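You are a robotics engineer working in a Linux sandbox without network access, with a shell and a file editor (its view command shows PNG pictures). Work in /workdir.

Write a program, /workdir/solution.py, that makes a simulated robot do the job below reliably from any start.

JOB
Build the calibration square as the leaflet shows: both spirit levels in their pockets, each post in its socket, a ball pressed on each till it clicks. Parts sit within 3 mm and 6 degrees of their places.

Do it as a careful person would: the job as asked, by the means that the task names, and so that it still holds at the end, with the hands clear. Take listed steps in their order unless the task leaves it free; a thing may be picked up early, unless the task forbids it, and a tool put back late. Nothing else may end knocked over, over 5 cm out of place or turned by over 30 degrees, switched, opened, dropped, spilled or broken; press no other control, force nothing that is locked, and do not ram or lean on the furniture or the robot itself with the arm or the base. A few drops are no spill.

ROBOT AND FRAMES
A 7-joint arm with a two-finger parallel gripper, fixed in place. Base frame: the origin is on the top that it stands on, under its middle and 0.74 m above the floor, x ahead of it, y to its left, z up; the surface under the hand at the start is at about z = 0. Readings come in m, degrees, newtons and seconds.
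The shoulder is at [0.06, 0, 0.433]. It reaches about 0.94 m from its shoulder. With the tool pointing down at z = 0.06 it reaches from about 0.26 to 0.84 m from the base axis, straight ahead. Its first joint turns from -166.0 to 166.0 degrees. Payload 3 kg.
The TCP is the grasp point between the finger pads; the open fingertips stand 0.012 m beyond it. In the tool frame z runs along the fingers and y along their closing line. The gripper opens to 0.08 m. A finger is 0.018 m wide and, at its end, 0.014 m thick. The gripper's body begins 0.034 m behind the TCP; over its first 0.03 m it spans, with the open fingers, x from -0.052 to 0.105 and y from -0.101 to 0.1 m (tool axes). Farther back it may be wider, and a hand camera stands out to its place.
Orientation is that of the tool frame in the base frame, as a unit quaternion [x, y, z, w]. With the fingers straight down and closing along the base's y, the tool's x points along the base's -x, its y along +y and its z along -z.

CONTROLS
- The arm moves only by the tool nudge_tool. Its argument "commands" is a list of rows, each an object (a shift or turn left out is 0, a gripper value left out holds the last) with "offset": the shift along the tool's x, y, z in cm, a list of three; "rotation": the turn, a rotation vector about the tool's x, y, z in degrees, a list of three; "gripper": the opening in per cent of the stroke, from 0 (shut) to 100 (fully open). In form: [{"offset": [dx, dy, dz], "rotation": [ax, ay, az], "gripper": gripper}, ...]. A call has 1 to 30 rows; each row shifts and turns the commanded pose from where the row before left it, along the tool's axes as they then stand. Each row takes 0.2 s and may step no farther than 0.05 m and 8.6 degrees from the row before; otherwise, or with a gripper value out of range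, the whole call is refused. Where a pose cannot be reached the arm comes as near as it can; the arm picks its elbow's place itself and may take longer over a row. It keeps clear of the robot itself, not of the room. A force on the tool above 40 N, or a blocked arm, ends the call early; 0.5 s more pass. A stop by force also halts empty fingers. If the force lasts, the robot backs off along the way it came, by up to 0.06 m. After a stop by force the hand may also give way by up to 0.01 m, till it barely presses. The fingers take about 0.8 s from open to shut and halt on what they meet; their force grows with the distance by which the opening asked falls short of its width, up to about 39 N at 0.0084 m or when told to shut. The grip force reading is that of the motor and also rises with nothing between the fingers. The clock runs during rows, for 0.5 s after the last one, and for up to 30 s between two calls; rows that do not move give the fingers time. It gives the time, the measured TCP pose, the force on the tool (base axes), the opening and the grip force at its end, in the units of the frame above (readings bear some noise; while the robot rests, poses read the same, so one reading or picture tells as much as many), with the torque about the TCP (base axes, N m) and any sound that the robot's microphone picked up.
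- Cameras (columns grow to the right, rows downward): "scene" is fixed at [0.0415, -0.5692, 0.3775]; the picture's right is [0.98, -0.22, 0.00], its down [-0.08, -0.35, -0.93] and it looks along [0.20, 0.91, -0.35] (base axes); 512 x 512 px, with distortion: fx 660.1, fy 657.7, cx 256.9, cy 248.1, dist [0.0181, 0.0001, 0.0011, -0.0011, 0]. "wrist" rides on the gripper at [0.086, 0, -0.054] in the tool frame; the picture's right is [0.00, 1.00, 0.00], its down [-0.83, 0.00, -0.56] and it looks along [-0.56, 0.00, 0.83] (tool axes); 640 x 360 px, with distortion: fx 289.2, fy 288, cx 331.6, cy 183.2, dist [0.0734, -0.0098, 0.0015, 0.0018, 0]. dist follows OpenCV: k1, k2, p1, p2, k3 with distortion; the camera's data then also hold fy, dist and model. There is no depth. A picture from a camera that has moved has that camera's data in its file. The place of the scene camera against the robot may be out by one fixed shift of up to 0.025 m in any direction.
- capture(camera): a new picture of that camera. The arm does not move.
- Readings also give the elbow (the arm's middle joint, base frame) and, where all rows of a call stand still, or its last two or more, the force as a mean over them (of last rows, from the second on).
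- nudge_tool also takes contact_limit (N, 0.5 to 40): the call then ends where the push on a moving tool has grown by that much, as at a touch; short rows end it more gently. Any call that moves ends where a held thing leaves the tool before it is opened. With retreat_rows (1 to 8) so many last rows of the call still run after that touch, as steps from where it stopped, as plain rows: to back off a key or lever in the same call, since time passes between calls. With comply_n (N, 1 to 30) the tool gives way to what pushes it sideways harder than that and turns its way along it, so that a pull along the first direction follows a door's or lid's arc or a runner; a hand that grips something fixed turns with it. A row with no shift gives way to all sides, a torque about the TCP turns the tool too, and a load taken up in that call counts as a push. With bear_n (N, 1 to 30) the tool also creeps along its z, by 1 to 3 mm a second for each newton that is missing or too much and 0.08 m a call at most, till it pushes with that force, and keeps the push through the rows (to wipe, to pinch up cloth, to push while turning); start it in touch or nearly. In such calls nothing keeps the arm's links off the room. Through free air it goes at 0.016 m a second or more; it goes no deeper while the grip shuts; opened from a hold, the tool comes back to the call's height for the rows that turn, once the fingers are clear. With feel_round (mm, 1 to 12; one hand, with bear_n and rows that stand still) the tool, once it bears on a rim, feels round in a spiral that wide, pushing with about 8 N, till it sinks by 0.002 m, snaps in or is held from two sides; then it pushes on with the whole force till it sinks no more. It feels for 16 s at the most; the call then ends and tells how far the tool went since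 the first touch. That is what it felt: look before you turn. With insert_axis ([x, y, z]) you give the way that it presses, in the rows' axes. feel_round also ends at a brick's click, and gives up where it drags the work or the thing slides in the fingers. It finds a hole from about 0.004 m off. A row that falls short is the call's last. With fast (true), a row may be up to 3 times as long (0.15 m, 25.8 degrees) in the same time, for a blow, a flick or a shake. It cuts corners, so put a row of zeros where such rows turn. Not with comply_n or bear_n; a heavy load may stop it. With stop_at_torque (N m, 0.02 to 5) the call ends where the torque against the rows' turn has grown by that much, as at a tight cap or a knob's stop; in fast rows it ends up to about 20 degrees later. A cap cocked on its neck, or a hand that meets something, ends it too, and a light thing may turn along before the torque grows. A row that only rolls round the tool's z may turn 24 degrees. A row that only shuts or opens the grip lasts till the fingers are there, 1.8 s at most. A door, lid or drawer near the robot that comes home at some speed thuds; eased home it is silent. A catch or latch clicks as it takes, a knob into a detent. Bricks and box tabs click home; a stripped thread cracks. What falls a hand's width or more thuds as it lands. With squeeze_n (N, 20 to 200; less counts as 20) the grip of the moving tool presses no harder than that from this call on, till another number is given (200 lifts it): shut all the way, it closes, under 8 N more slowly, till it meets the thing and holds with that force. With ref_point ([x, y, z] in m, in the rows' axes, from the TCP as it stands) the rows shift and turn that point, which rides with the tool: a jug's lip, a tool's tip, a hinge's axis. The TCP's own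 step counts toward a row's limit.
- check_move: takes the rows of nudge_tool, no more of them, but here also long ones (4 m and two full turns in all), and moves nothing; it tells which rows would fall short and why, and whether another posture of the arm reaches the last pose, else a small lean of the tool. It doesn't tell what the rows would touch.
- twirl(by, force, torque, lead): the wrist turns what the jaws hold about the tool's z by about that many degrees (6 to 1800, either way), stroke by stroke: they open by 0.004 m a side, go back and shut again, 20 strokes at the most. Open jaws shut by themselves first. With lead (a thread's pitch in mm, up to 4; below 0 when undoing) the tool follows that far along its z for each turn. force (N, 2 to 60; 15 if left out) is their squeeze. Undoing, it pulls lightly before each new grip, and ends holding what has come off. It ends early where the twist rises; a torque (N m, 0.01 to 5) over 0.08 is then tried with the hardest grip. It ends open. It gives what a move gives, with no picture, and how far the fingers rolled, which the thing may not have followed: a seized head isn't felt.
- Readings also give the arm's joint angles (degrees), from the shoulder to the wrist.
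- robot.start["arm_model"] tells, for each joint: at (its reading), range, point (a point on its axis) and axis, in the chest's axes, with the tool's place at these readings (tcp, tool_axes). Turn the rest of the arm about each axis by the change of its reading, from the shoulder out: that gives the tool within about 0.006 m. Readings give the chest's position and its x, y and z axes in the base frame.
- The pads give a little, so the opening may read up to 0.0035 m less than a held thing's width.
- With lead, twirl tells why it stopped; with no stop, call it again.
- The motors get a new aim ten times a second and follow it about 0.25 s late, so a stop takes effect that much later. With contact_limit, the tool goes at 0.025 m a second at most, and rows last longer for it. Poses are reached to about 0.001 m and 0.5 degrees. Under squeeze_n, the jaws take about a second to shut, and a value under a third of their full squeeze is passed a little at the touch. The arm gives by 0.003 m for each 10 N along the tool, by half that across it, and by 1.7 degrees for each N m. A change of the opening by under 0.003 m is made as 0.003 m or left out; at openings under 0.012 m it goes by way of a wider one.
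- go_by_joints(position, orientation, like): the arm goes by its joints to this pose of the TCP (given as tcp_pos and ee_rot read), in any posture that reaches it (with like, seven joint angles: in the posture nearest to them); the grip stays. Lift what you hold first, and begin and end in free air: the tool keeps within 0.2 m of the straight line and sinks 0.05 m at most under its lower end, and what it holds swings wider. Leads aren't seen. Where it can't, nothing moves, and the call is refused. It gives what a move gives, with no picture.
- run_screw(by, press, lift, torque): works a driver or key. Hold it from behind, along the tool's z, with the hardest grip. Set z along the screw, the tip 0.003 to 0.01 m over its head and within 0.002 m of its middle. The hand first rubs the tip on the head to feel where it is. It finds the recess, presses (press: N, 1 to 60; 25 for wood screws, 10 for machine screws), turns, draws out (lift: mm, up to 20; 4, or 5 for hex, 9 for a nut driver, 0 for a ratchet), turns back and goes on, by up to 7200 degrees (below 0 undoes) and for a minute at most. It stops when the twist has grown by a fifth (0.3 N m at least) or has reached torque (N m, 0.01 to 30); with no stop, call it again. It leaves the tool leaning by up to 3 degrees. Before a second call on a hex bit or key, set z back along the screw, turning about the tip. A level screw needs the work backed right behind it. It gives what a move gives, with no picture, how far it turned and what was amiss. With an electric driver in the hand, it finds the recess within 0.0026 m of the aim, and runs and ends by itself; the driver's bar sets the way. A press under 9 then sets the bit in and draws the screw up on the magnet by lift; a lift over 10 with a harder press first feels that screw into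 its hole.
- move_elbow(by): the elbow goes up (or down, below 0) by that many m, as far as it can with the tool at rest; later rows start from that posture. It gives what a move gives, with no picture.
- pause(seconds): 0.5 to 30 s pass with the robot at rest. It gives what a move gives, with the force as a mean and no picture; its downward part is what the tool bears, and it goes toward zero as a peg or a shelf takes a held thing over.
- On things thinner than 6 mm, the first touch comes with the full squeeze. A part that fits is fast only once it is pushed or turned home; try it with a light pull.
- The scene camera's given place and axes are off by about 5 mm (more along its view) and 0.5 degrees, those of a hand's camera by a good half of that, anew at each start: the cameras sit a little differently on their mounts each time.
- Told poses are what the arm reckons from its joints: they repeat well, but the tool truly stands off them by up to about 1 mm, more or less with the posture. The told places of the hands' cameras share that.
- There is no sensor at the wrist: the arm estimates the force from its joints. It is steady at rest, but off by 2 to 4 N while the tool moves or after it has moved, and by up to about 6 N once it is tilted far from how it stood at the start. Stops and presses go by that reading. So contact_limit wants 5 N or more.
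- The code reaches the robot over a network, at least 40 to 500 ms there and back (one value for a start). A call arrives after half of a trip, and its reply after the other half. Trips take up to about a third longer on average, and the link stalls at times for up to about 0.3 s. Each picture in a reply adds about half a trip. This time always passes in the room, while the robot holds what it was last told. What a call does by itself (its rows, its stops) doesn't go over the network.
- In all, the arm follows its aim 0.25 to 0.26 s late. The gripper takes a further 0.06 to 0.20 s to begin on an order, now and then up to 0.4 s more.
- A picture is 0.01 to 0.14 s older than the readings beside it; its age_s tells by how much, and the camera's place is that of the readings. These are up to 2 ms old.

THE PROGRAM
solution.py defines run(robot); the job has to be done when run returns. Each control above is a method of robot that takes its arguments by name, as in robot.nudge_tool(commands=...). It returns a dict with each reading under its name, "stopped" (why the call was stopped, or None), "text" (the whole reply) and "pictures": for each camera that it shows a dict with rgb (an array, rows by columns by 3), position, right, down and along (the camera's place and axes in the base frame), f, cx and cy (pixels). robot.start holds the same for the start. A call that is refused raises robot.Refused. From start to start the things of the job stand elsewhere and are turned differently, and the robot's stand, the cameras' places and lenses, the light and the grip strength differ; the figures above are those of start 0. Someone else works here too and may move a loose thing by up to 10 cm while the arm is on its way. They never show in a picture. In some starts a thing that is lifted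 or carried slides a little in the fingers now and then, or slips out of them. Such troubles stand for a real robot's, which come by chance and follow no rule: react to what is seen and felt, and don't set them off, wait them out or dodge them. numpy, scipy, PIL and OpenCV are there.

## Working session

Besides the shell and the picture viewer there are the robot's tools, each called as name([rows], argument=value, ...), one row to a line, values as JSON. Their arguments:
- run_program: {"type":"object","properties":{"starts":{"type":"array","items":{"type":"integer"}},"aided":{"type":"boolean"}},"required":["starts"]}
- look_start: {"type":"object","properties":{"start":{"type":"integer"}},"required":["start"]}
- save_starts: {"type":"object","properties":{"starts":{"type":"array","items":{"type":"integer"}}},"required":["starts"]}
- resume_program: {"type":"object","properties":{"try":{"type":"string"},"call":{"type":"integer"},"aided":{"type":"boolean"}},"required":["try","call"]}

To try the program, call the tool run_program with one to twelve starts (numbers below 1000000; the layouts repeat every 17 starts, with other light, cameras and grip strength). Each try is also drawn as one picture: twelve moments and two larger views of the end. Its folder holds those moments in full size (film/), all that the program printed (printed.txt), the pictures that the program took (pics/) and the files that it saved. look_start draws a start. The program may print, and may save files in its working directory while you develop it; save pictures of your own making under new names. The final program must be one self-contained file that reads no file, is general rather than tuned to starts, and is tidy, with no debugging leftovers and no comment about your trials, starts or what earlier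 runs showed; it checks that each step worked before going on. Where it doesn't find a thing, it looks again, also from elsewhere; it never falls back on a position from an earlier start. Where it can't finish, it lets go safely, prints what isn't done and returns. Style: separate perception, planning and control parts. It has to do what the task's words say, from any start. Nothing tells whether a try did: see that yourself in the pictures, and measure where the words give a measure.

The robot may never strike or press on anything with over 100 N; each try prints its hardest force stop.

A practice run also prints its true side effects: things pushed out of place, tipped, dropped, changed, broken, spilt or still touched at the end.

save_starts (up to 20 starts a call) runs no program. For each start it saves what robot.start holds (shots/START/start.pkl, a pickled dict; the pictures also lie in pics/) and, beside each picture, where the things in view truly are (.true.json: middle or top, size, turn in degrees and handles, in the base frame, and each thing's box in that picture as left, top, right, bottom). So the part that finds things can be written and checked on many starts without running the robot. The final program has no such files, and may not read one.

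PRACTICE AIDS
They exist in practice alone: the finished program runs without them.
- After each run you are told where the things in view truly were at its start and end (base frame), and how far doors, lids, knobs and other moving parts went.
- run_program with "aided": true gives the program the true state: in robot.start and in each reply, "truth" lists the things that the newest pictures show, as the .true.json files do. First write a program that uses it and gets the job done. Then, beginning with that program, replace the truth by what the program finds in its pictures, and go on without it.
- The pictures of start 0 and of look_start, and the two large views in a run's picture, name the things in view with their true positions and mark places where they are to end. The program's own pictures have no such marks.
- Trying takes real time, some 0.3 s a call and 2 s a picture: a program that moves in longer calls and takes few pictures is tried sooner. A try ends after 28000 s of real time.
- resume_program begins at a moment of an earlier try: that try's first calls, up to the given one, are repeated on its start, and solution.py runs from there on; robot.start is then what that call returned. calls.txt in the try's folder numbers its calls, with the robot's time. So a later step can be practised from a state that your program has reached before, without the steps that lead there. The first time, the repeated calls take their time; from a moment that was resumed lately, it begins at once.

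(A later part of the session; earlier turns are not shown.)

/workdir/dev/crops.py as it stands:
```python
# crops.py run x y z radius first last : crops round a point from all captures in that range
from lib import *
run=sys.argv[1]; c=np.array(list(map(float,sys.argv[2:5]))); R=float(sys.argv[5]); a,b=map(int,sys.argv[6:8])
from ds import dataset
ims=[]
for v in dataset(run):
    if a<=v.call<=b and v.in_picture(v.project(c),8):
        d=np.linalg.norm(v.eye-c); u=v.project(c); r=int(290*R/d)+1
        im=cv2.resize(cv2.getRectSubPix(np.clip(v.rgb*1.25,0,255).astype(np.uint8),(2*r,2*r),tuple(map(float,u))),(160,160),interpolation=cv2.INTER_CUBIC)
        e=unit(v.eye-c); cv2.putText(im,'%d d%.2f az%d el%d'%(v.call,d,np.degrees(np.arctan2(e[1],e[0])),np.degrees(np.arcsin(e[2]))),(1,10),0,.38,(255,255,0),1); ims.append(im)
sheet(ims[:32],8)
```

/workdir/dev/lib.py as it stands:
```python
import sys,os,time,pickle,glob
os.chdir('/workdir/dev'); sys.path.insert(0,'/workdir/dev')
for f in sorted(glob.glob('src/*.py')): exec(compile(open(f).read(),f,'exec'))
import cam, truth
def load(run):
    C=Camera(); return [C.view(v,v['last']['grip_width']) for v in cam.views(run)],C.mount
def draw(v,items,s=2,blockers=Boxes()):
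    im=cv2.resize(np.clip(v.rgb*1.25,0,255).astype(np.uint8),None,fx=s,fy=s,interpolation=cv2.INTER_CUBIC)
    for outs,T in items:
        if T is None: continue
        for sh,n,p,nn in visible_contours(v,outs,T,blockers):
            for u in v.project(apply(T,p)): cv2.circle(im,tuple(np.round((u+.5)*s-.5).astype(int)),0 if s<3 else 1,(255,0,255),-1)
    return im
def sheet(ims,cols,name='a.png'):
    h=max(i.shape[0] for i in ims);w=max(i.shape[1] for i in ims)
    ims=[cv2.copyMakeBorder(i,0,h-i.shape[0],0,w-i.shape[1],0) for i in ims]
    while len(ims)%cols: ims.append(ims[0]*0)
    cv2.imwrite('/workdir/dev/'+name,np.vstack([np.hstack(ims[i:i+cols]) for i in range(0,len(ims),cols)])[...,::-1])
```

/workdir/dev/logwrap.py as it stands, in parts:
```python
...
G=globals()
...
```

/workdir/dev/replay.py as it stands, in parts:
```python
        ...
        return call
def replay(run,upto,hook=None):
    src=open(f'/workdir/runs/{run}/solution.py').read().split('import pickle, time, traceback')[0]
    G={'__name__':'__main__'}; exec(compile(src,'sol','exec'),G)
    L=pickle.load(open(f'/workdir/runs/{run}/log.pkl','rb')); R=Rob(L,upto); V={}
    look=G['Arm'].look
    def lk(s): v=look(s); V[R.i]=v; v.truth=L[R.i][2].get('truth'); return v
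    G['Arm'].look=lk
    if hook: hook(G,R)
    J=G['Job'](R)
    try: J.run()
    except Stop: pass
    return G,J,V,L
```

```bash
cd /workdir/dev; cat tr.sh; grep -n "yellow" ../runs/018_start9/trace.txt | head -40 | cut -c1-220; grep -n "feel_round\|_insert" ../runs/018_start9/trace.txt | head -30 | cut -c1-200; grep -n -i "force" ../runs/018_start10/calls.txt | head; grep "_insert\|SETBACK" ../runs/018_start10/trace.txt
```

```text
#!/bin/bash
# tr.sh run from to
awk -v a=$2 -v b=$3 '$1>=a && $1<=b' ../runs/$1/trace.txt | grep -v "sits_at.*None" | cut -c1-${4:-140}
1:  10 update_world 5 views missing ['leaflet', 'spirit level', 'yellow post', 'ball', 'ball', 'ball', 'ball'] (6s)
46:  98 plan_pick yellow post c1.5 at [0.74  0.44  0.084] yaw -152 tilt -8 open 20 rise 8 -> None 
47: 103 track yellow post n1 sup 0.93 seen 0.84 d [ 0.3  0.  -0.2] turn [-0.1 -0.1  0. ] 
48: 105 track yellow post n2 sup 0.95 seen 0.87 d [ 0.4  0.3 -0.2] turn [-0.2  0.2 -0. ] 
49: 107 track yellow post n3 sup 0.94 seen 1.00 d [-1.2 -0.7  1.5] turn [-0.1  0.1 -0. ] 
59: 122 _insert SETBACK the yellow post did not go in
60: 122 put SETBACK the yellow post did not go in
76: 141 _insert SETBACK the yellow post did not go in
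77: 141 put SETBACK the yellow post did not go in
91: 159 _insert SETBACK the yellow post did not go in
92: 159 put SETBACK the yellow post did not go in
118: 193 _insert SETBACK the yellow post did not go in
119: 193 put SETBACK the yellow post did not go in
134: 211 _insert SETBACK the yellow post did not go in
135: 211 put SETBACK the yellow post did not go in
149: 229 _insert SETBACK the yellow post did not go in
150: 229 put SETBACK the yellow post did not go in
167: 247 _insert SETBACK the yellow post did not go in
168: 247 put SETBACK the yellow post did not go in
182: 265 _insert SETBACK the yellow post did not go in
183: 265 put SETBACK the yellow post did not go in
198: 283 _insert SETBACK the yellow post did not go in
199: 283 put SETBACK the yellow post did not go in
213: 302 _insert SETBACK the yellow post did not go in
214: 302 put SETBACK the yellow post did not go in
228: 321 _insert SETBACK the yellow post did not go in
229: 321 put SETBACK the yellow post did not go in
245: 340 _insert SETBACK the yellow post did not go in
246: 340 put SETBACK the yellow post did not go in
263: 359 _insert SETBACK the yellow post did not go in
264: 359 put SETBACK the yellow post did not go in
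281: 377 _insert SETBACK the yellow post did not go in
282: 377 put SETBACK the yellow post did not go in
297: 396 _insert SETBACK the yellow post did not go in
298: 396 put SETBACK the yellow post did not go in
314: 415 put done yellow post c0.6 at [0.63  0.416 0.091] yaw -169 tilt -18 open 19 rise 18 -> a hole of the board 
16:  46 _insert off [-0.7  0.2 -0.1] F [ 1.5  0.5 -0.1] 
30:  72 _insert off [-0.7  0.9  0.5] F [-0.2 -0.2  1. ] 
44:  95 _insert off [ 0.2  0.4 -0.2] F [0.8 1.1 3.5] 
58: 122 feel_round None 
59: 122 _insert SETBACK the yellow post did not go in
75: 141 feel_round None 
76: 141 _insert SETBACK the yellow post did not go in
90: 159 feel_round None 
91: 159 _insert SETBACK the yellow post did not go in
117: 193 feel_round None 
118: 193 _insert SETBACK the yellow post did not go in
133: 211 feel_round None 
134: 211 _insert SETBACK the yellow post did not go in
148: 229 feel_round None 
149: 229 _insert SETBACK the yellow post did not go in
166: 247 feel_round None 
167: 247 _insert SETBACK the yellow post did not go in
181: 265 feel_round None 
182: 265 _insert SETBACK the yellow post did not go in
197: 283 feel_round None 
198: 283 _insert SETBACK the yellow post did not go in
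212: 302 feel_round None 
213: 302 _insert SETBACK the yellow post did not go in
227: 321 feel_round stopped in row 5: it sank and bears again, or is held from two sides; the commanded pose i 
228: 321 _insert SETBACK the yellow post did not go in
244: 340 feel_round None 
245: 340 _insert SETBACK the yellow post did not go in
262: 359 feel_round None 
263: 359 _insert SETBACK the yellow post did not go in
280: 377 feel_round None 
  47 _insert off [ 0.9 -0.1  1.3] F [-1.9 -1.8 -0.2] 
  70 _insert off [ 1.2 -0.   0.3] F [-0.5  0.3 -2.1] 
  92 _insert off [0.9 0.3 0.8] F [ 0.6  1.3 -2.3] 
 120 _insert off [-1.1 -4.4 -1.8] F [-0.46  0.2   2.14] 
 143 _insert off [ 1.7 -0.3  0.6] F [-1.   0.9 -0.5] 
 168 _insert off [ 1.8 -1.   0.1] F [-1.45 -0.77 -0.85] 
 195 _insert off [ 2.  -0.7  1.4] F [-2.8  1.4 10.4] 
 221 _insert off [ 1.9 -0.2  0.9] F [-4.3 -0.6 16.2] 
 248 _insert off [3.  0.5 1.5] F [-1.9 -1.  19.5] 
 278 _insert off [1.7 0.3 0.8] F [-0.9  0.2 17.3] 
```

```bash
cd /workdir/dev; ./tr.sh 018_start9 96 160 170; cat calls.py truthlog.py; python calls.py 018_start9 119 123 | cut -c1-900; echo; ./tr.sh 018_start10 95 125 170;  python calls.py 018_start10 112 122 | cut -c1-700
```

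```text
  98 put done red post c0.1 at [0.587 0.198 0.057] yaw -161 tilt 8 open 19 rise 8 -> the red post 
  98 plan_pick yellow post c1.5 at [0.74  0.44  0.084] yaw -152 tilt -8 open 20 rise 8 -> None 
 103 track yellow post n1 sup 0.93 seen 0.84 d [ 0.3  0.  -0.2] turn [-0.1 -0.1  0. ] 
 105 track yellow post n2 sup 0.95 seen 0.87 d [ 0.4  0.3 -0.2] turn [-0.2  0.2 -0. ] 
 107 track yellow post n3 sup 0.94 seen 1.00 d [-1.2 -0.7  1.5] turn [-0.1  0.1 -0. ] 
 110 fit_hold sup 0.79 seen 0.67 d [-0.   0.6  0.1] turn [-0.   0.4 -0. ] 
 110 take done width 10.6 
 114 fit_hold sup 0.79 seen 0.67 d [-0.1 -0.1  0.1] turn [ 0.   0.3 -0. ] 
 115 track frame n1 sup 0.75 seen 0.85 d [ 0.6  0.1 -0.9] turn [0.  0.  0.1] 
 117 fit_hold sup 0.81 seen 0.67 d [-0.1 -0.   0.1] turn [ 0.   0.3 -0. ] 
 117 track frame n2 sup 0.65 seen 0.84 d [-0.3 -0.3  0.2] turn [ 0.  0. -0.] 
 119 fit_hold sup 0.80 seen 0.67 d [-0.1 -0.2  0.1] turn [ 0.2  0.3 -0. ] 
 119 track frame n3 sup 0.58 seen 0.79 d [-0.   0.   0.1] turn [ 0.  0. -0.] 
 122 feel_round None 
 122 _insert SETBACK the yellow post did not go in
 122 put SETBACK the yellow post did not go in
 126 fit_hold sup 0.81 seen 0.67 d [-0.1 -1.1  0.1] turn [1.1 0.2 0. ] 
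 128 fit_hold sup 0.81 seen 0.67 d [-0.1  0.1  0.1] turn [-0.   0.1 -0. ] 
 131 fit_hold sup 0.81 seen 0.67 d [-0.   0.   0.1] turn [-0.   0.2 -0. ] 
 131 update_world 4 views missing [] (4s)
 133 fit_hold sup 0.80 seen 0.67 d [-0.   0.8  0.1] turn [-0.8  0.2 -0. ] 
 134 track frame n1 sup 0.85 seen 0.53 d [-1.1 -0.5  0.8] turn [ 0.   0.  -0.1] 
 136 fit_hold sup 0.80 seen 0.67 d [0.  0.  0.2] turn [-0.   0.1 -0. ] 
 136 track frame n2 sup 0.73 seen 0.49 d [-0.1  0.1  0.2] turn [ 0.   0.  -0.1] 
 138 fit_hold sup 0.81 seen 0.67 d [-0.   0.1  0.1] turn [-0.1  0.2 -0. ] 
 138 track frame n3 sup 0.67 seen 0.48 d [0.1 0.  0.2] turn [0.  0.  0.1] 
 141 feel_round None 
 141 _insert SETBACK the yellow post did not go in
 141 put SETBACK the yellow post did not go in
 145 fit_hold sup 0.79 seen 0.66 d [-0.1  1.4  0.1] turn [-1.5  0.1 -0. ] 
 147 fit_hold sup 0.75 seen 0.66 d [-0.   0.   0.1] turn [-0.1  0.1 -0. ] 
 149 fit_hold sup 0.75 seen 0.67 d [-0.  -0.1  0.1] turn [ 0.1  0.  -0. ] 
 149 update_world 4 views missing [] (2s)
 151 fit_hold sup 0.79 seen 0.67 d [-0.1 -0.   0.1] turn [-0.1  0.2 -0. ] 
 152 track frame n1 sup 0.96 seen 0.39 d [-0.2 -0.4  0.7] turn [ 0.  0. -0.] 
 154 fit_hold sup 0.80 seen 0.68 d [-0.  -0.   0.1] turn [0.1 0.  0. ] 
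 154 track frame n2 sup 0.91 seen 0.40 d [-0.3  0.2  0.1] turn [ 0.  0. -0.] 
 156 fit_hold sup 0.81 seen 0.68 d [-0.  -0.1  0.1] turn [ 0.1 -0.   0. ] 
 156 track frame n3 sup 0.83 seen 0.39 d [ 0.1  0.1 -0. ] turn [0.  0.  0.1] 
 159 feel_round None 
 159 _insert SETBACK the yellow post did not go in
 159 put SETBACK the yellow post did not go in
# calls run a b: prints calls with readings
import pickle,sys,numpy as np
np.set_printoptions(precision=2,suppress=True,linewidth=170)
from scipy.spatial.transform import Rotation as R
run=sys.argv[1]; L=pickle.load(open(f'/workdir/runs/{run}/log.pkl','rb'))
for a,b in zip(sys.argv[2::2],sys.argv[3::2]):
  for i in range(int(a),int(b)+1):
    n,k,r=L[i]
    if 'refused' in r: print(i,n,'REFUSED',r['refused']); continue
    if n=='capture':
        p=r['pictures']['wrist']; Rc=np.c_[p['right'],p['down'],p['along']]
        Rt=Rc@(R.from_rotvec([0,np.radians(-34.2),0])*R.from_rotvec([0,0,np.pi/2])).as_matrix().T
        print(i,'capture tool',(np.array(p['position'])-Rt@[.086,0,-.054])*1e3); continue
    if 'tcp_pos' not in r: print(i,n,r['text'][:100]); continue
    s=''
    if n=='nudge_tool':
        Rt=R.from_quat(r['ee_rot']).as_matrix(); c=k['commands']
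        s='%d rows sum %s lim %s grip %s'%(len(c),Rt@np.sum([x.get('offset',[0,0,0]) for x in c],0)*10,k.get('contact_limit'),c[-1].get('gripper'))
    print(i,n,s,'tcp',np.array(r['tcp_pos'])*1e3,'F',r['ft_force'],'w',r['grip_width'],'t',r['clock'],r['stopped'] or '',[l for l in r['text'].splitlines() if l.startswith('heard')] or '')
  print()
# truthlog run [from to]: prints every change of the true state along a run
import pickle,sys,numpy as np
run=sys.argv[1]; a,b=(int(sys.argv[2]),int(sys.argv[3])) if len(sys.argv)>2 else (0,9999)
L=pickle.load(open(f'/workdir/runs/{run}/log.pkl','rb')); known=[]
for i,(n,k,r) in enumerate(L):
    if 'tcp_pos' in r: tcp=np.array(r['tcp_pos'])
    for t in r.get('truth') or []:
        c=np.array(t['centre'])
        if np.linalg.norm(c-tcp)<.06 and c[2]>.02 and 'frame' not in t['name'] and 'board' not in t['name']: continue
        if not any(o['name']==t['name'] and np.linalg.norm(c-o['centre'])<.0016 and abs(o['tilt']-t['tilt'])<2 and ('frame' not in t['name'] or o['yaw']==t['yaw']) for o in known):
            known.append(t)
            if a<=i<=b and i>10: print(i,t['name'],t['centre'],'yaw',t['yaw'],'tilt',t['tilt'])
119 capture tool [546.52 284.32 116.09]
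120 nudge_tool 12 rows sum [  0.6    0.36 -22.44] lim 6.0 grip None tcp [546.4 284.5 112.8] F [1.4, -0.8, 0.4] w 0.0106 t 225.1 stopped in row 4: the force on the tool changed by as much as was asked; the commanded pose now lies on the row's line, as far along as the tool got 
121 nudge_tool 1 rows sum [ 0. -0. -1.] lim None grip None tcp [546.6 284.6 112.8] F [1.2, -1.0, 2.6] w 0.0106 t 226.1  
122 nudge_tool 5 rows sum [0. 0. 0.] lim None grip None tcp [548.6 283.3 110. ] F [0.8, 0.3, 3.1] w 0.0106 t 243.1  
123 nudge_tool 15 rows sum [ 14.     7.65 115.39] lim None grip None tcp [561.7 289.8 224. ] F [1.2, -0.7, -1.0] w 0.0106 t 246.8  


  95 put done red post c0.1 at [0.524 0.224 0.056] yaw -155 tilt 8 open 19 rise 8 -> the red post 
  95 plan_pick yellow post c3.9 at [0.899 0.12  0.09 ] yaw -173 tilt -20 open 20 rise 20 -> None 
 100 track yellow post n1 sup 0.97 seen 0.80 d [-1.1 -0.2 -0.4] turn [-0.2 -0.   0. ] 
 102 track yellow post n2 sup 0.95 seen 0.72 d [-0.1 -0.1 -0. ] turn [-0.1  0.5  0. ] 
 104 track yellow post n3 sup 0.94 seen 0.57 d [ 1.6  0.1 -1.6] turn [-0.   0.5  0. ] 
 108 fit_hold sup 0.98 seen 0.77 d [-0.7  0.6 -0. ] turn [-0.7 -0.1 -0. ] 
 108 take done width 10.9 
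 112 fit_hold sup 0.98 seen 0.77 d [-0.4 -0.1  0.2] turn [ 0.1 -0.2  0. ] 
 113 track frame n1 sup 0.86 seen 0.39 d [ 0.9  0.9 -0.2] turn [0.  0.  0.4] 
 115 fit_hold sup 0.99 seen 0.77 d [-0.2 -0.1  0.2] turn [ 0.1 -0.1 -0. ] 
 115 track frame n2 sup 0.77 seen 0.34 d [ 0.  -0.   0.2] turn [0. 0. 0.] 
 117 fit_hold sup 0.99 seen 0.77 d [-0.1 -0.   0.1] turn [ 0. -0. -0.] 
 117 track frame n3 sup 0.77 seen 0.35 d [ 0.3 -0.   0.2] turn [ 0.   0.  -0.1] 
 120 feel_round None 
 120 _insert off [-1.1 -4.4 -1.8] F [-0.46  0.2   2.14] 
 123 put done yellow post c0.7 at [0.522 0.129 0.104] yaw 19 tilt -20 open 19 rise 20 -> the yellow post 
 123 plan_pick blue post c0.2 at [0.849 0.124 0.097] yaw 13 tilt 8 open 20 rise 8 -> None 
112 capture tool [559.05 140.3  227.89]
113 check_move every row is in reach
114 nudge_tool 6 rows sum [-25.68  -8.41 -77.63] lim 10.0 grip None tcp [533.4 131.5 150.6] F [-0.8, 1.6, -2.9] w 0.0109 t 193.7  
115 capture tool [532.91 131.98 150.53]
116 nudge_tool 2 rows sum [ -8.63  -1.77 -25.81] lim 10.0 grip None tcp [524.5 129.9 124.7] F [-1.0, 1.0, -0.7] w 0.0109 t 195.8  
117 capture tool [524.05 130.4  124.55]
118 nudge_tool 12 rows sum [  0.39  -0.21 -22.5 ] lim 6.0 grip None tcp [524.7 130.  114.6] F [-0.3, -0.7, -1.9] w 0.0109 t 198.3 stopped in row 8: the force on the tool changed by as much as was asked; the commanded pose now lies on the row's line, as far along as the tool got 
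119 nudge_tool 1 rows sum [-0.  0. -1.] lim None grip None tcp [524.8 130.  114.8] F [-0.4, -0.6, -1.6] w 0.0109 t 199.1  
120 nudge_tool 5 rows sum [0. 0. 0.] lim None grip None tcp [523.3 125.8 102.2] F [-1.4, 5.3, 1.9] w 0.0109 t 218.2  
121 nudge_tool 1 rows sum [0. 0. 0.] lim None grip 23.75 tcp [523.2 125.8 102.1] F [-1.8, 2.5, -1.1] w 0.019 t 220.1  
122 nudge_tool 17 rows sum [ 37.75  15.18 126.02] lim None grip None tcp [560.7 138.8 227.6] F [-0.8, -0.1, -2.1] w 0.019 t 224.1  
```

```bash
cd /workdir/dev; cat > /tmp/q1.py <<'EOF'
import pickle,sys,numpy as np
np.set_printoptions(precision=4,suppress=True,linewidth=170)
run=sys.argv[1]; name=sys.argv[2]
L=pickle.load(open(f'/workdir/runs/{run}/log.pkl','rb'))
for i in range(int(sys.argv[3]),int(sys.argv[4])+1):
    n,k,r=L[i]
    for t in r.get('truth') or []:
        if any(x in t['name'] for x in name.split(',')): print(i,n,{a:b for a,b in t.items() if a in('name','centre','yaw','tilt')})
EOF
python /tmp/q1.py 018_start9 "yellow,frame" 107 128; python - <<'EOF'
import pickle
L=pickle.load(open('/workdir/runs/018_start9/log.pkl','rb'))
for i in (122,141,321): print(i,L[i][2]['text'][:900]); print()
EOF
python calls.py 018_start9 138 142 156 160 318 322 | cut -c1-200; OMP_NUM_THREADS=1 python crops.py 018_start9 .546 .284 .04 .04 114 160
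```

```text
107 capture {'name': 'calibration frame', 'centre': [0.479, 0.268, 0.016], 'yaw': 115.0, 'tilt': 0}
107 capture {'name': 'yellow post', 'centre': [0.739, 0.439, 0.052], 'yaw': -167.0, 'tilt': 0}
108 nudge_tool {'name': 'calibration frame', 'centre': [0.479, 0.268, 0.016], 'yaw': 115.0, 'tilt': 0}
108 nudge_tool {'name': 'yellow post', 'centre': [0.739, 0.439, 0.052], 'yaw': -167.0, 'tilt': 1}
109 nudge_tool {'name': 'calibration frame', 'centre': [0.479, 0.268, 0.016], 'yaw': 115.0, 'tilt': 0}
109 nudge_tool {'name': 'yellow post', 'centre': [0.726, 0.432, 0.166], 'yaw': -164.0, 'tilt': 0}
110 capture {'name': 'calibration frame', 'centre': [0.479, 0.268, 0.016], 'yaw': 115.0, 'tilt': 0}
110 capture {'name': 'yellow post', 'centre': [0.726, 0.432, 0.166], 'yaw': -164.0, 'tilt': 0}
111 go_by_joints {'name': 'calibration frame', 'centre': [0.479, 0.268, 0.016], 'yaw': 115.0, 'tilt': 0}
111 go_by_joints {'name': 'yellow post', 'centre': [0.662, 0.359, 0.188], 'yaw': -76.0, 'tilt': 8}
112 go_by_joints {'name': 'calibration frame', 'centre': [0.479, 0.268, 0.016], 'yaw': 115.0, 'tilt': 0}
112 go_by_joints {'name': 'yellow post', 'centre': [0.563, 0.29, 0.201], 'yaw': 11.0, 'tilt': 1}
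113 go_by_joints {'name': 'calibration frame', 'centre': [0.479, 0.268, 0.016], 'yaw': 115.0, 'tilt': 0}
113 go_by_joints {'name': 'yellow post', 'centre': [0.563, 0.29, 0.177], 'yaw': 11.0, 'tilt': 1}
114 capture {'name': 'calibration frame', 'centre': [0.479, 0.268, 0.016], 'yaw': 115.0, 'tilt': 0}
114 capture {'name': 'yellow post', 'centre': [0.563, 0.29, 0.177], 'yaw': 11.0, 'tilt': 1}
115 check_move {'name': 'calibration frame', 'centre': [0.479, 0.268, 0.016], 'yaw': 115.0, 'tilt': 0}
115 check_move {'name': 'yellow post', 'centre': [0.563, 0.29, 0.177], 'yaw': 11.0, 'tilt': 1}
116 nudge_tool {'name': 'calibration frame', 'centre': [0.479, 0.268, 0.016], 'yaw': 115.0, 'tilt': 0}
116 nudge_tool {'name': 'yellow post', 'centre': [0.551, 0.286, 0.095], 'yaw': 11.0, 'tilt': 1}
117 capture {'name': 'calibration frame', 'centre': [0.479, 0.268, 0.016], 'yaw': 115.0, 'tilt': 0}
117 capture {'name': 'yellow post', 'centre': [0.551, 0.286, 0.095], 'yaw': 11.0, 'tilt': 1}
118 nudge_tool {'name': 'calibration frame', 'centre': [0.479, 0.268, 0.016], 'yaw': 115.0, 'tilt': 0}
118 nudge_tool {'name': 'yellow post', 'centre': [0.547, 0.283, 0.067], 'yaw': 11.0, 'tilt': 1}
119 capture {'name': 'calibration frame', 'centre': [0.479, 0.268, 0.016], 'yaw': 115.0, 'tilt': 0}
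119 capture {'name': 'yellow post', 'centre': [0.547, 0.283, 0.067], 'yaw': 11.0, 'tilt': 1}
120 nudge_tool {'name': 'calibration frame', 'centre': [0.479, 0.268, 0.016], 'yaw': 115.0, 'tilt': 0}
120 nudge_tool {'name': 'yellow post', 'centre': [0.547, 0.283, 0.064], 'yaw': 11.0, 'tilt': 2}
121 nudge_tool {'name': 'calibration frame', 'centre': [0.479, 0.268, 0.016], 'yaw': 115.0, 'tilt': 0}
121 nudge_tool {'name': 'yellow post', 'centre': [0.547, 0.284, 0.064], 'yaw': 11.0, 'tilt': 2}
122 nudge_tool {'name': 'calibration frame', 'centre': [0.479, 0.268, 0.016], 'yaw': 115.0, 'tilt': 0}
122 nudge_tool {'name': 'yellow post', 'centre': [0.548, 0.283, 0.064], 'yaw': 12.0, 'tilt': 3}
123 nudge_tool {'name': 'calibration frame', 'centre': [0.479, 0.268, 0.016], 'yaw': 115.0, 'tilt': 0}
123 nudge_tool {'name': 'yellow post', 'centre': [0.562, 0.289, 0.178], 'yaw': 13.0, 'tilt': 2}
124 capture {'name': 'calibration frame', 'centre': [0.479, 0.268, 0.016], 'yaw': 115.0, 'tilt': 0}
124 capture {'name': 'yellow post', 'centre': [0.562, 0.289, 0.178], 'yaw': 13.0, 'tilt': 2}
125 go_by_joints {'name': 'calibration frame', 'centre': [0.479, 0.268, 0.016], 'yaw': 115.0, 'tilt': 0}
125 go_by_joints {'name': 'yellow post', 'centre': [0.605, 0.299, 0.298], 'yaw': -10.0, 'tilt': 20}
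126 capture {'name': 'calibration frame', 'centre': [0.479, 0.268, 0.016], 'yaw': 115.0, 'tilt': 0}
126 capture {'name': 'yellow post', 'centre': [0.605, 0.299, 0.297], 'yaw': -10.0, 'tilt': 19}
127 go_by_joints {'name': 'calibration frame', 'centre': [0.479, 0.268, 0.016], 'yaw': 115.0, 'tilt': 0}
127 go_by_joints {'name': 'yellow post', 'centre': [0.597, 0.284, 0.177], 'yaw': -70.0, 'tilt': 20}
128 capture {'name': 'calibration frame', 'centre': [0.479, 0.268, 0.016], 'yaw': 115.0, 'tilt': 0}
128 capture {'name': 'yellow post', 'centre': [0.597, 0.284, 0.177], 'yaw': -70.0, 'tilt': 20}
122 clock: 243.1
tcp_pos: [0.5486, 0.2833, 0.11]
ee_rot: [0.978, 0.192, -0.081, 0.015]
ft_force: [0.8, 0.3, 3.1]
mean force: [0.53, -0.34, 3.37]
wrist_torque: [0.04, 0.08, 0.04]
grip_width: 0.0106
finger_force: 31.2
joint angles: [25.9, 38.3, 3.8, 114.1, -1.9, 37.2, -171.4]
elbow: [0.2923, 0.1191, 0.63]
joints allow a turn about the tool's z of: [330.0, -70.0]
the tool went since the first touch: [0.0018, -0.0012, -0.0028]
chest position: [-0.0, 0.0, 0.433]
chest axes: [[1.0, 0.0, 0.0001], [0.0, 1.0, 0.0], [-0.0001, 0.0, 1.0]]

141 clock: 290.8
tcp_pos: [0.5449, 0.2807, 0.1089]
ee_rot: [-0.185, 0.979, 0.023, 0.086]
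ft_force: [0.7, 0.6, 3.0]
mean force: [1.17, -0.18, 3.97]
wrist_torque: [0.24, 0.15, 0.07]
grip_width: 0.0107
finger_force: 30.9
joint angles: [30.9, 35.4, -1.0, 128.3, -2.3, 6.1, 11.0]
elbow: [0.275, 0.1269, 0.6431]
joints allow a turn about the tool's z of: [160.0, -270.0]
the tool went since the first touch: [0.0001, -0.0027, -0.0016]
chest position: [-0.0, 0.0, 0.433]
chest axes: [[1.0, 0.0, 0.0001], [0.0, 1.0, 0.0], [-0.0001, 0.0, 1.0]]

321 clock: 732.4
tcp_pos: [0.5522, 0.2903, 0.1081]
ee_rot: [0.97, 0.194, -0.137, 0.045]
ft_force: [0.6, -0.5, -0.5]
mean force: [0.43, -0.8, 2.59]
wrist_torque: [0.01, 0.01, 0.07]
grip_width: 0.0106
finger_force: 30.8
joint angles: [27.8, 41.9, 2.8, 106.0, -2.2, 48.7, -170.7]
elbow: [0.2989, 0.1301, 0.6129]
joints allow a turn about the tool's z of: [320.0, -70.0]
the tool went since the first touch: [-0.0027, 0.0019, -0.0131]
chest position: [-0.0, 0.0, 0.433]
chest axes: [[1.0, 0.0, 0.0], [0.0, 1.0, 0.0], [0.0, 0.0, 1.0]]
stopped in row 5: it sank and bears again, or is held from two sides; the commanded pose is now the measured one

138 capture tool [544.65 282.56 117.7 ]
139 nudge_tool 12 rows sum [ -0.75   0.27 -22.87] lim 6.0 grip None tcp [545.  283.5 110.8] F [0.9, 0.3, 0.7] w 0.0106 t 272.9 stopped in row 6: the force on the tool changed by as much as was asked; 
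140 nudge_tool 1 rows sum [ 0.  0. -1.] lim None grip None tcp [544.6 283.6 110.8] F [1.2, 0.9, 2.4] w 0.0106 t 273.9  
141 nudge_tool 5 rows sum [0. 0. 0.] lim None grip None tcp [544.9 280.7 108.9] F [0.7, 0.6, 3.0] w 0.0107 t 290.8  
142 nudge_tool 16 rows sum [-17.78  -7.22 117.23] lim None grip None tcp [527.  272.5 225.6] F [-0.5, -0.2, -0.4] w 0.0107 t 294.9  

156 capture tool [543.77 281.63 117.32]
157 nudge_tool 12 rows sum [  0.93   0.19 -22.45] lim 6.0 grip None tcp [543.5 282.4 109.2] F [1.4, 0.0, 0.5] w 0.0106 t 318.3 stopped in row 8: the force on the tool changed by as much as was asked; 
158 nudge_tool 1 rows sum [-0. -0. -1.] lim None grip None tcp [543.7 282.4 109.2] F [0.9, -0.5, 2.8] w 0.0106 t 319.3  
159 nudge_tool 5 rows sum [0. 0. 0.] lim None grip None tcp [546.5 286.3 109.2] F [-1.2, -0.2, 4.1] w 0.0107 t 336.2  
160 nudge_tool 16 rows sum [-16.71 -18.31 116.81] lim None grip None tcp [530.  266.9 224.7] F [0.6, 0.6, -0.5] w 0.0106 t 340.2  

318 capture tool [555.36 288.28 121.79]
319 nudge_tool 12 rows sum [ -0.14  -0.32 -23.05] lim 6.0 grip None tcp [554.7 289.  121.4] F [-0.3, -1.1, -0.7] w 0.0106 t 723.5 stopped in row 3: the force on the tool changed by as much as was aske
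320 nudge_tool 1 rows sum [-0.  0. -1.] lim None grip None tcp [554.9 288.5 121.4] F [-0.4, 0.6, 2.0] w 0.0106 t 724.4  
321 nudge_tool 5 rows sum [0. 0. 0.] lim None grip None tcp [552.2 290.3 108.1] F [0.6, -0.5, -0.5] w 0.0106 t 732.4 stopped in row 5: it sank and bears again, or is held from two sides; the commanded
322 nudge_tool 16 rows sum [ 29.16   5.9  120.07] lim None grip None tcp [581.4 299.  228.5] F [0.8, -1.0, -1.6] w 0.0106 t 736.3  
```

View /workdir/dev/a.png

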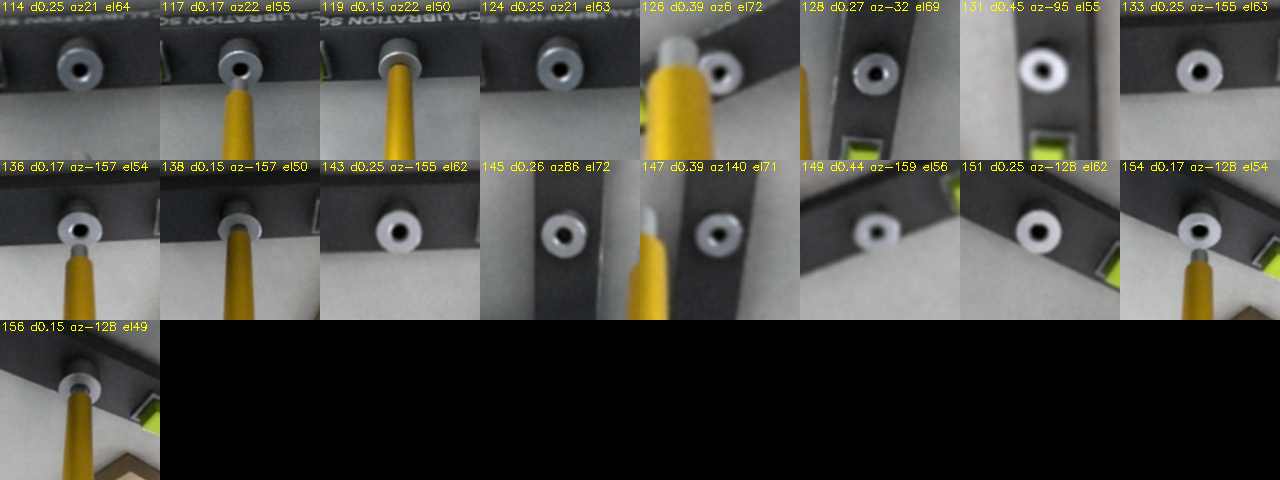

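```bash
cd /workdir/dev; python - <<'EOF'
import pickle,numpy as np
L=pickle.load(open('/workdir/runs/018_start10/log.pkl','rb'))
for i,(n,k,r) in enumerate(L):
    if r.get('stopped') or ('ft_force' in r and np.linalg.norm(r['ft_force'])>12): print(i,n,r['ft_force'],(r['stopped'] or '')[:110])
EOF
cat > h0.py <<'EOF'
# collects (view, hold before, truth) for every fit_hold of some runs
import sys,pickle,io,contextlib,numpy as np,replay
for run in sys.argv[1:]:
    rows=[]
    def hook(G,R):
        f=G['fit_hold']
        def g(v,h):
            r=f(v,h); rows.append(dict(call=R.i,name=h.part.name,kind=h.part.kind,colour=h.part.colour,offset=h.offset.copy(),got=r.pose,support=r.support,mount=v.mount.copy(),truth=R.L[R.i][2].get('truth'))); return r
        G['fit_hold']=g
    with contextlib.redirect_stdout(io.StringIO()): replay.replay(run,9999,hook)
    pickle.dump(rows,open(f'/tmp/holds_{run}.pkl','wb')); print(run,len(rows))
EOF
export OMP_NUM_THREADS=1; (python h0.py 016_start0 016_start1 016_start2 016_start3 016_start4 016_start5 &  python h0.py 018_start6 018_start7 018_start8 018_start9 018_start10 018_start11; wait)
```

```text
92 nudge_tool [0.6, 1.3, -2.3] stopped in row 12: the force on the tool passed its limit at 40 N (the readings are from after the stop); the 
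118 nudge_tool [-0.3, -0.7, -1.9] stopped in row 8: the force on the tool changed by as much as was asked; the commanded pose now lies on the ro
143 nudge_tool [-1.0, 0.9, -0.5] stopped in row 12: the force on the tool changed by as much as was asked; the commanded pose now lies on the r
166 nudge_tool [-0.7, 0.2, -1.2] stopped in row 7: the force on the tool changed by as much as was asked; the commanded pose now lies on the ro
168 nudge_tool [-0.3, 0.8, -1.5] stopped in row 5: it sank and bears again, or is held from two sides; the commanded pose is now the measured o
190 nudge_tool [-1.5, 1.2, -2.3] stopped in row 6: the force on the tool changed by as much as was asked; the commanded pose now lies on the ro
192 nudge_tool [-0.5, 2.1, -0.6] stopped in row 7: the force on the tool changed by as much as was asked; the commanded pose now lies on the ro
217 nudge_tool [-0.8, -0.7, -1.1] stopped in row 9: the force on the tool changed by as much as was asked; the commanded pose now lies on the ro
220 nudge_tool [-2.4, -0.9, 13.2] 
221 nudge_tool [-4.3, -0.6, 16.2] 
243 nudge_tool [1.3, 1.5, -0.9] stopped in row 9: the force on the tool changed by as much as was asked; the commanded pose now lies on the ro
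246 nudge_tool [-1.2, -1.0, 13.7] 
247 nudge_tool [-2.0, -1.6, 17.9] 
248 nudge_tool [-1.9, -1.0, 19.5] 
272 nudge_tool [-0.7, 0.3, 0.0] stopped in row 9: the force on the tool changed by as much as was asked; the commanded pose now lies on the ro
276 nudge_tool [-0.5, 0.6, 12.4] 
277 nudge_tool [-0.9, 0.3, 15.6] 
278 nudge_tool [-0.9, 0.2, 17.3] 
Still running in the background as job /tmp/bash_jobs.1000/75ac65e56ab8 (pid 5908).bash:  5915 Killed                     python h0.py 018_start6 018_start7 018_start8 018_start9 018_start10 018_start11
```

```bash
ls -la /tmp/holds_*; cat /tmp/bash_jobs.1000/75ac65e56ab8/stdout | tail -8; cat /tmp/bash_jobs.1000/75ac65e56ab8/rc; ps aux | grep h0.py | head; free -m; cd /workdir/dev; python calls.py 018_start10 88 95 | cut -c1-330
```

```text
-rw-r--r-- 1 agent agent  88383 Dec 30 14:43 /tmp/holds_016_start0.pkl
-rw-r--r-- 1 agent agent 107791 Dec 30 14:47 /tmp/holds_016_start1.pkl
-rw-r--r-- 1 agent agent 111947 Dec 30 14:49 /tmp/holds_016_start2.pkl
-rw-r--r-- 1 agent agent  92613 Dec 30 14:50 /tmp/holds_016_start3.pkl
-rw-r--r-- 1 agent agent  98547 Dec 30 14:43 /tmp/holds_018_start6.pkl
-rw-r--r-- 1 agent agent  93532 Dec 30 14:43 /tmp/holds_018_start7.pkl
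-rw-r--r-- 1 agent agent 102709 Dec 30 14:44 /tmp/holds_018_start8.pkl
243 nudge_tool [1.3, 1.5, -0.9] stopped in row 9: the force on the tool changed by as much as was asked; the commanded pose now lies on the ro
246 nudge_tool [-1.2, -1.0, 13.7] 
247 nudge_tool [-2.0, -1.6, 17.9] 
248 nudge_tool [-1.9, -1.0, 19.5] 
272 nudge_tool [-0.7, 0.3, 0.0] stopped in row 9: the force on the tool changed by as much as was asked; the commanded pose now lies on the ro
276 nudge_tool [-0.5, 0.6, 12.4] 
277 nudge_tool [-0.9, 0.3, 15.6] 
278 nudge_tool [-0.9, 0.2, 17.3] 
0
agent     6054  0.0  0.0   4320  2640 ?        S    15:14   0:00 grep h0.py
               total        used        free      shared  buff/cache   available
Mem:            3984         255        3819          13          67        3729
Swap:              0           0           0
88 nudge_tool 6 rows sum [-10.17  -5.28 -82.11] lim 10.0 grip None tcp [528.8 224.9 103.1] F [-0.6, 1.4, -0.8] w 0.0109 t 153.0  
89 capture tool [527.77 225.16 103.05]
90 nudge_tool 2 rows sum [ -3.4   -1.37 -26.37] lim 10.0 grip None tcp [524.9 224.1  76.9] F [0.2, 0.4, -1.6] w 0.0109 t 154.9  
91 capture tool [524.27 224.06  76.74]
92 nudge_tool 12 rows sum [  0.12  -0.33 -22.72] lim 6.0 grip None tcp [525.3 224.   56.8] F [0.6, 1.3, -2.3] w 0.0109 t 158.3 stopped in row 12: the force on the tool passed its limit at 40 N (the readings are from after the stop); the commanded pose is now the measured one 
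93 nudge_tool 1 rows sum [0. 0. 0.] lim None grip 23.75 tcp [525.4 224.   56.8] F [0.6, 1.3, -2.2] w 0.019 t 159.3  
94 nudge_tool 17 rows sum [ 13.52   6.2  129.08] lim None grip None tcp [538.4 229.9 185.2] F [0.3, -0.3, -2.5] w 0.019 t 163.2  
95 capture tool [537.91 230.17 184.88]
```

```bash
cd /workdir/dev; export OMP_NUM_THREADS=1; cat cam.py; sed -i 's/def replay(run,upto,hook=None):/def replay(run,upto,hook=None,keep=True):/; s/def lk(s): v=look(s); V\[R.i\]=v;/def lk(s):\n        v=look(s)\n        if keep: V[R.i]=v\n       /' replay.py; sed -n '/def replay/,$p' replay.py; sed -i 's/replay.replay(run,9999,hook)/replay.replay(run,430,hook,False)/' h0.py; timeout 500 python h0.py 018_start9 & timeout 500 python h0.py 018_start10 018_start11; wait
```

```text
import numpy as np, cv2, pickle, json
def K(c): return np.array([[c['f'],0,c['cx']],[0,c['fy'],c['cy']],[0,0,1.]])
def RC(c): return np.c_[c['right'],c['down'],c['along']]
def ray(c,uv):
    n=cv2.undistortPoints(np.array(uv,float).reshape(-1,1,2),K(c),np.array(c['dist'],float)).reshape(-1,2)
    return np.c_[n,np.ones(len(n))]@RC(c).T
def onz(c,uv,z):
    d=ray(c,uv);p=np.array(c['position']);return p+d*((z-p[2])/d[:,2])[:,None]
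def proj(c,P):
    Q=(np.array(P,float).reshape(-1,3)-c['position'])@RC(c)
    return cv2.projectPoints(Q,np.zeros(3),np.zeros(3),K(c),np.array(c['dist'],float))[0].reshape(-1,2)
def start(i): return pickle.load(open(f'/workdir/shots/{i}/start.pkl','rb'))
from scipy.spatial.transform import Rotation as Rot
np.set_printoptions(precision=4,suppress=True,linewidth=160)
def views(run,cam='wrist'):
    L=pickle.load(open(f'/workdir/runs/{run}/log.pkl','rb')); out=[]
    for i,(n,k,r) in enumerate(L):
        if 'tcp_pos' in r: last=r
        if cam in r.get('pictures',{}):
            w=dict(r['pictures'][cam]); w['rgb']=cv2.imdecode(w['rgb'],1) if w['rgb'].ndim<3 else w['rgb']; w['last']=last; w['call']=i; w['truth']=r.get('truth'); out.append(w)
    return out
def rectify(c,O,ex,ey,xr,yr,s):
    xs=np.arange(xr[0],xr[1],s); ys=np.arange(yr[1],yr[0],-s)
    X,Y=np.meshgrid(xs,ys); P=np.array(O)+X[...,None]*ex+Y[...,None]*ey
    uv=proj(c,P.reshape(-1,3)).reshape(len(ys),len(xs),2).astype(np.float32)
    return cv2.remap(c['rgb'],uv[...,0],uv[...,1],cv2.INTER_CUBIC)
def corrected(c,m):
    c=dict(c); R=RC(c); c['position']=c['position']+R@m[:3]; R=R@Rot.from_rotvec(m[3:6]).as_matrix()
    c['right'],c['down'],c['along']=R.T; return c
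def replay(run,upto,hook=None,keep=True):
    src=open(f'/workdir/runs/{run}/solution.py').read().split('import pickle, time, traceback')[0]
    G={'__name__':'__main__'}; exec(compile(src,'sol','exec'),G)
    L=pickle.load(open(f'/workdir/runs/{run}/log.pkl','rb')); R=Rob(L,upto); V={}
    look=G['Arm'].look
    def lk(s):
        v=look(s)
        if keep: V[R.i]=v
        v.truth=L[R.i][2].get('truth'); return v
    G['Arm'].look=lk
    if hook: hook(G,R)
    J=G['Job'](R)
    try: J.run()
    except Stop: pass
    return G,J,V,L
018_start9 111
018_start10 40
018_start11 40
```

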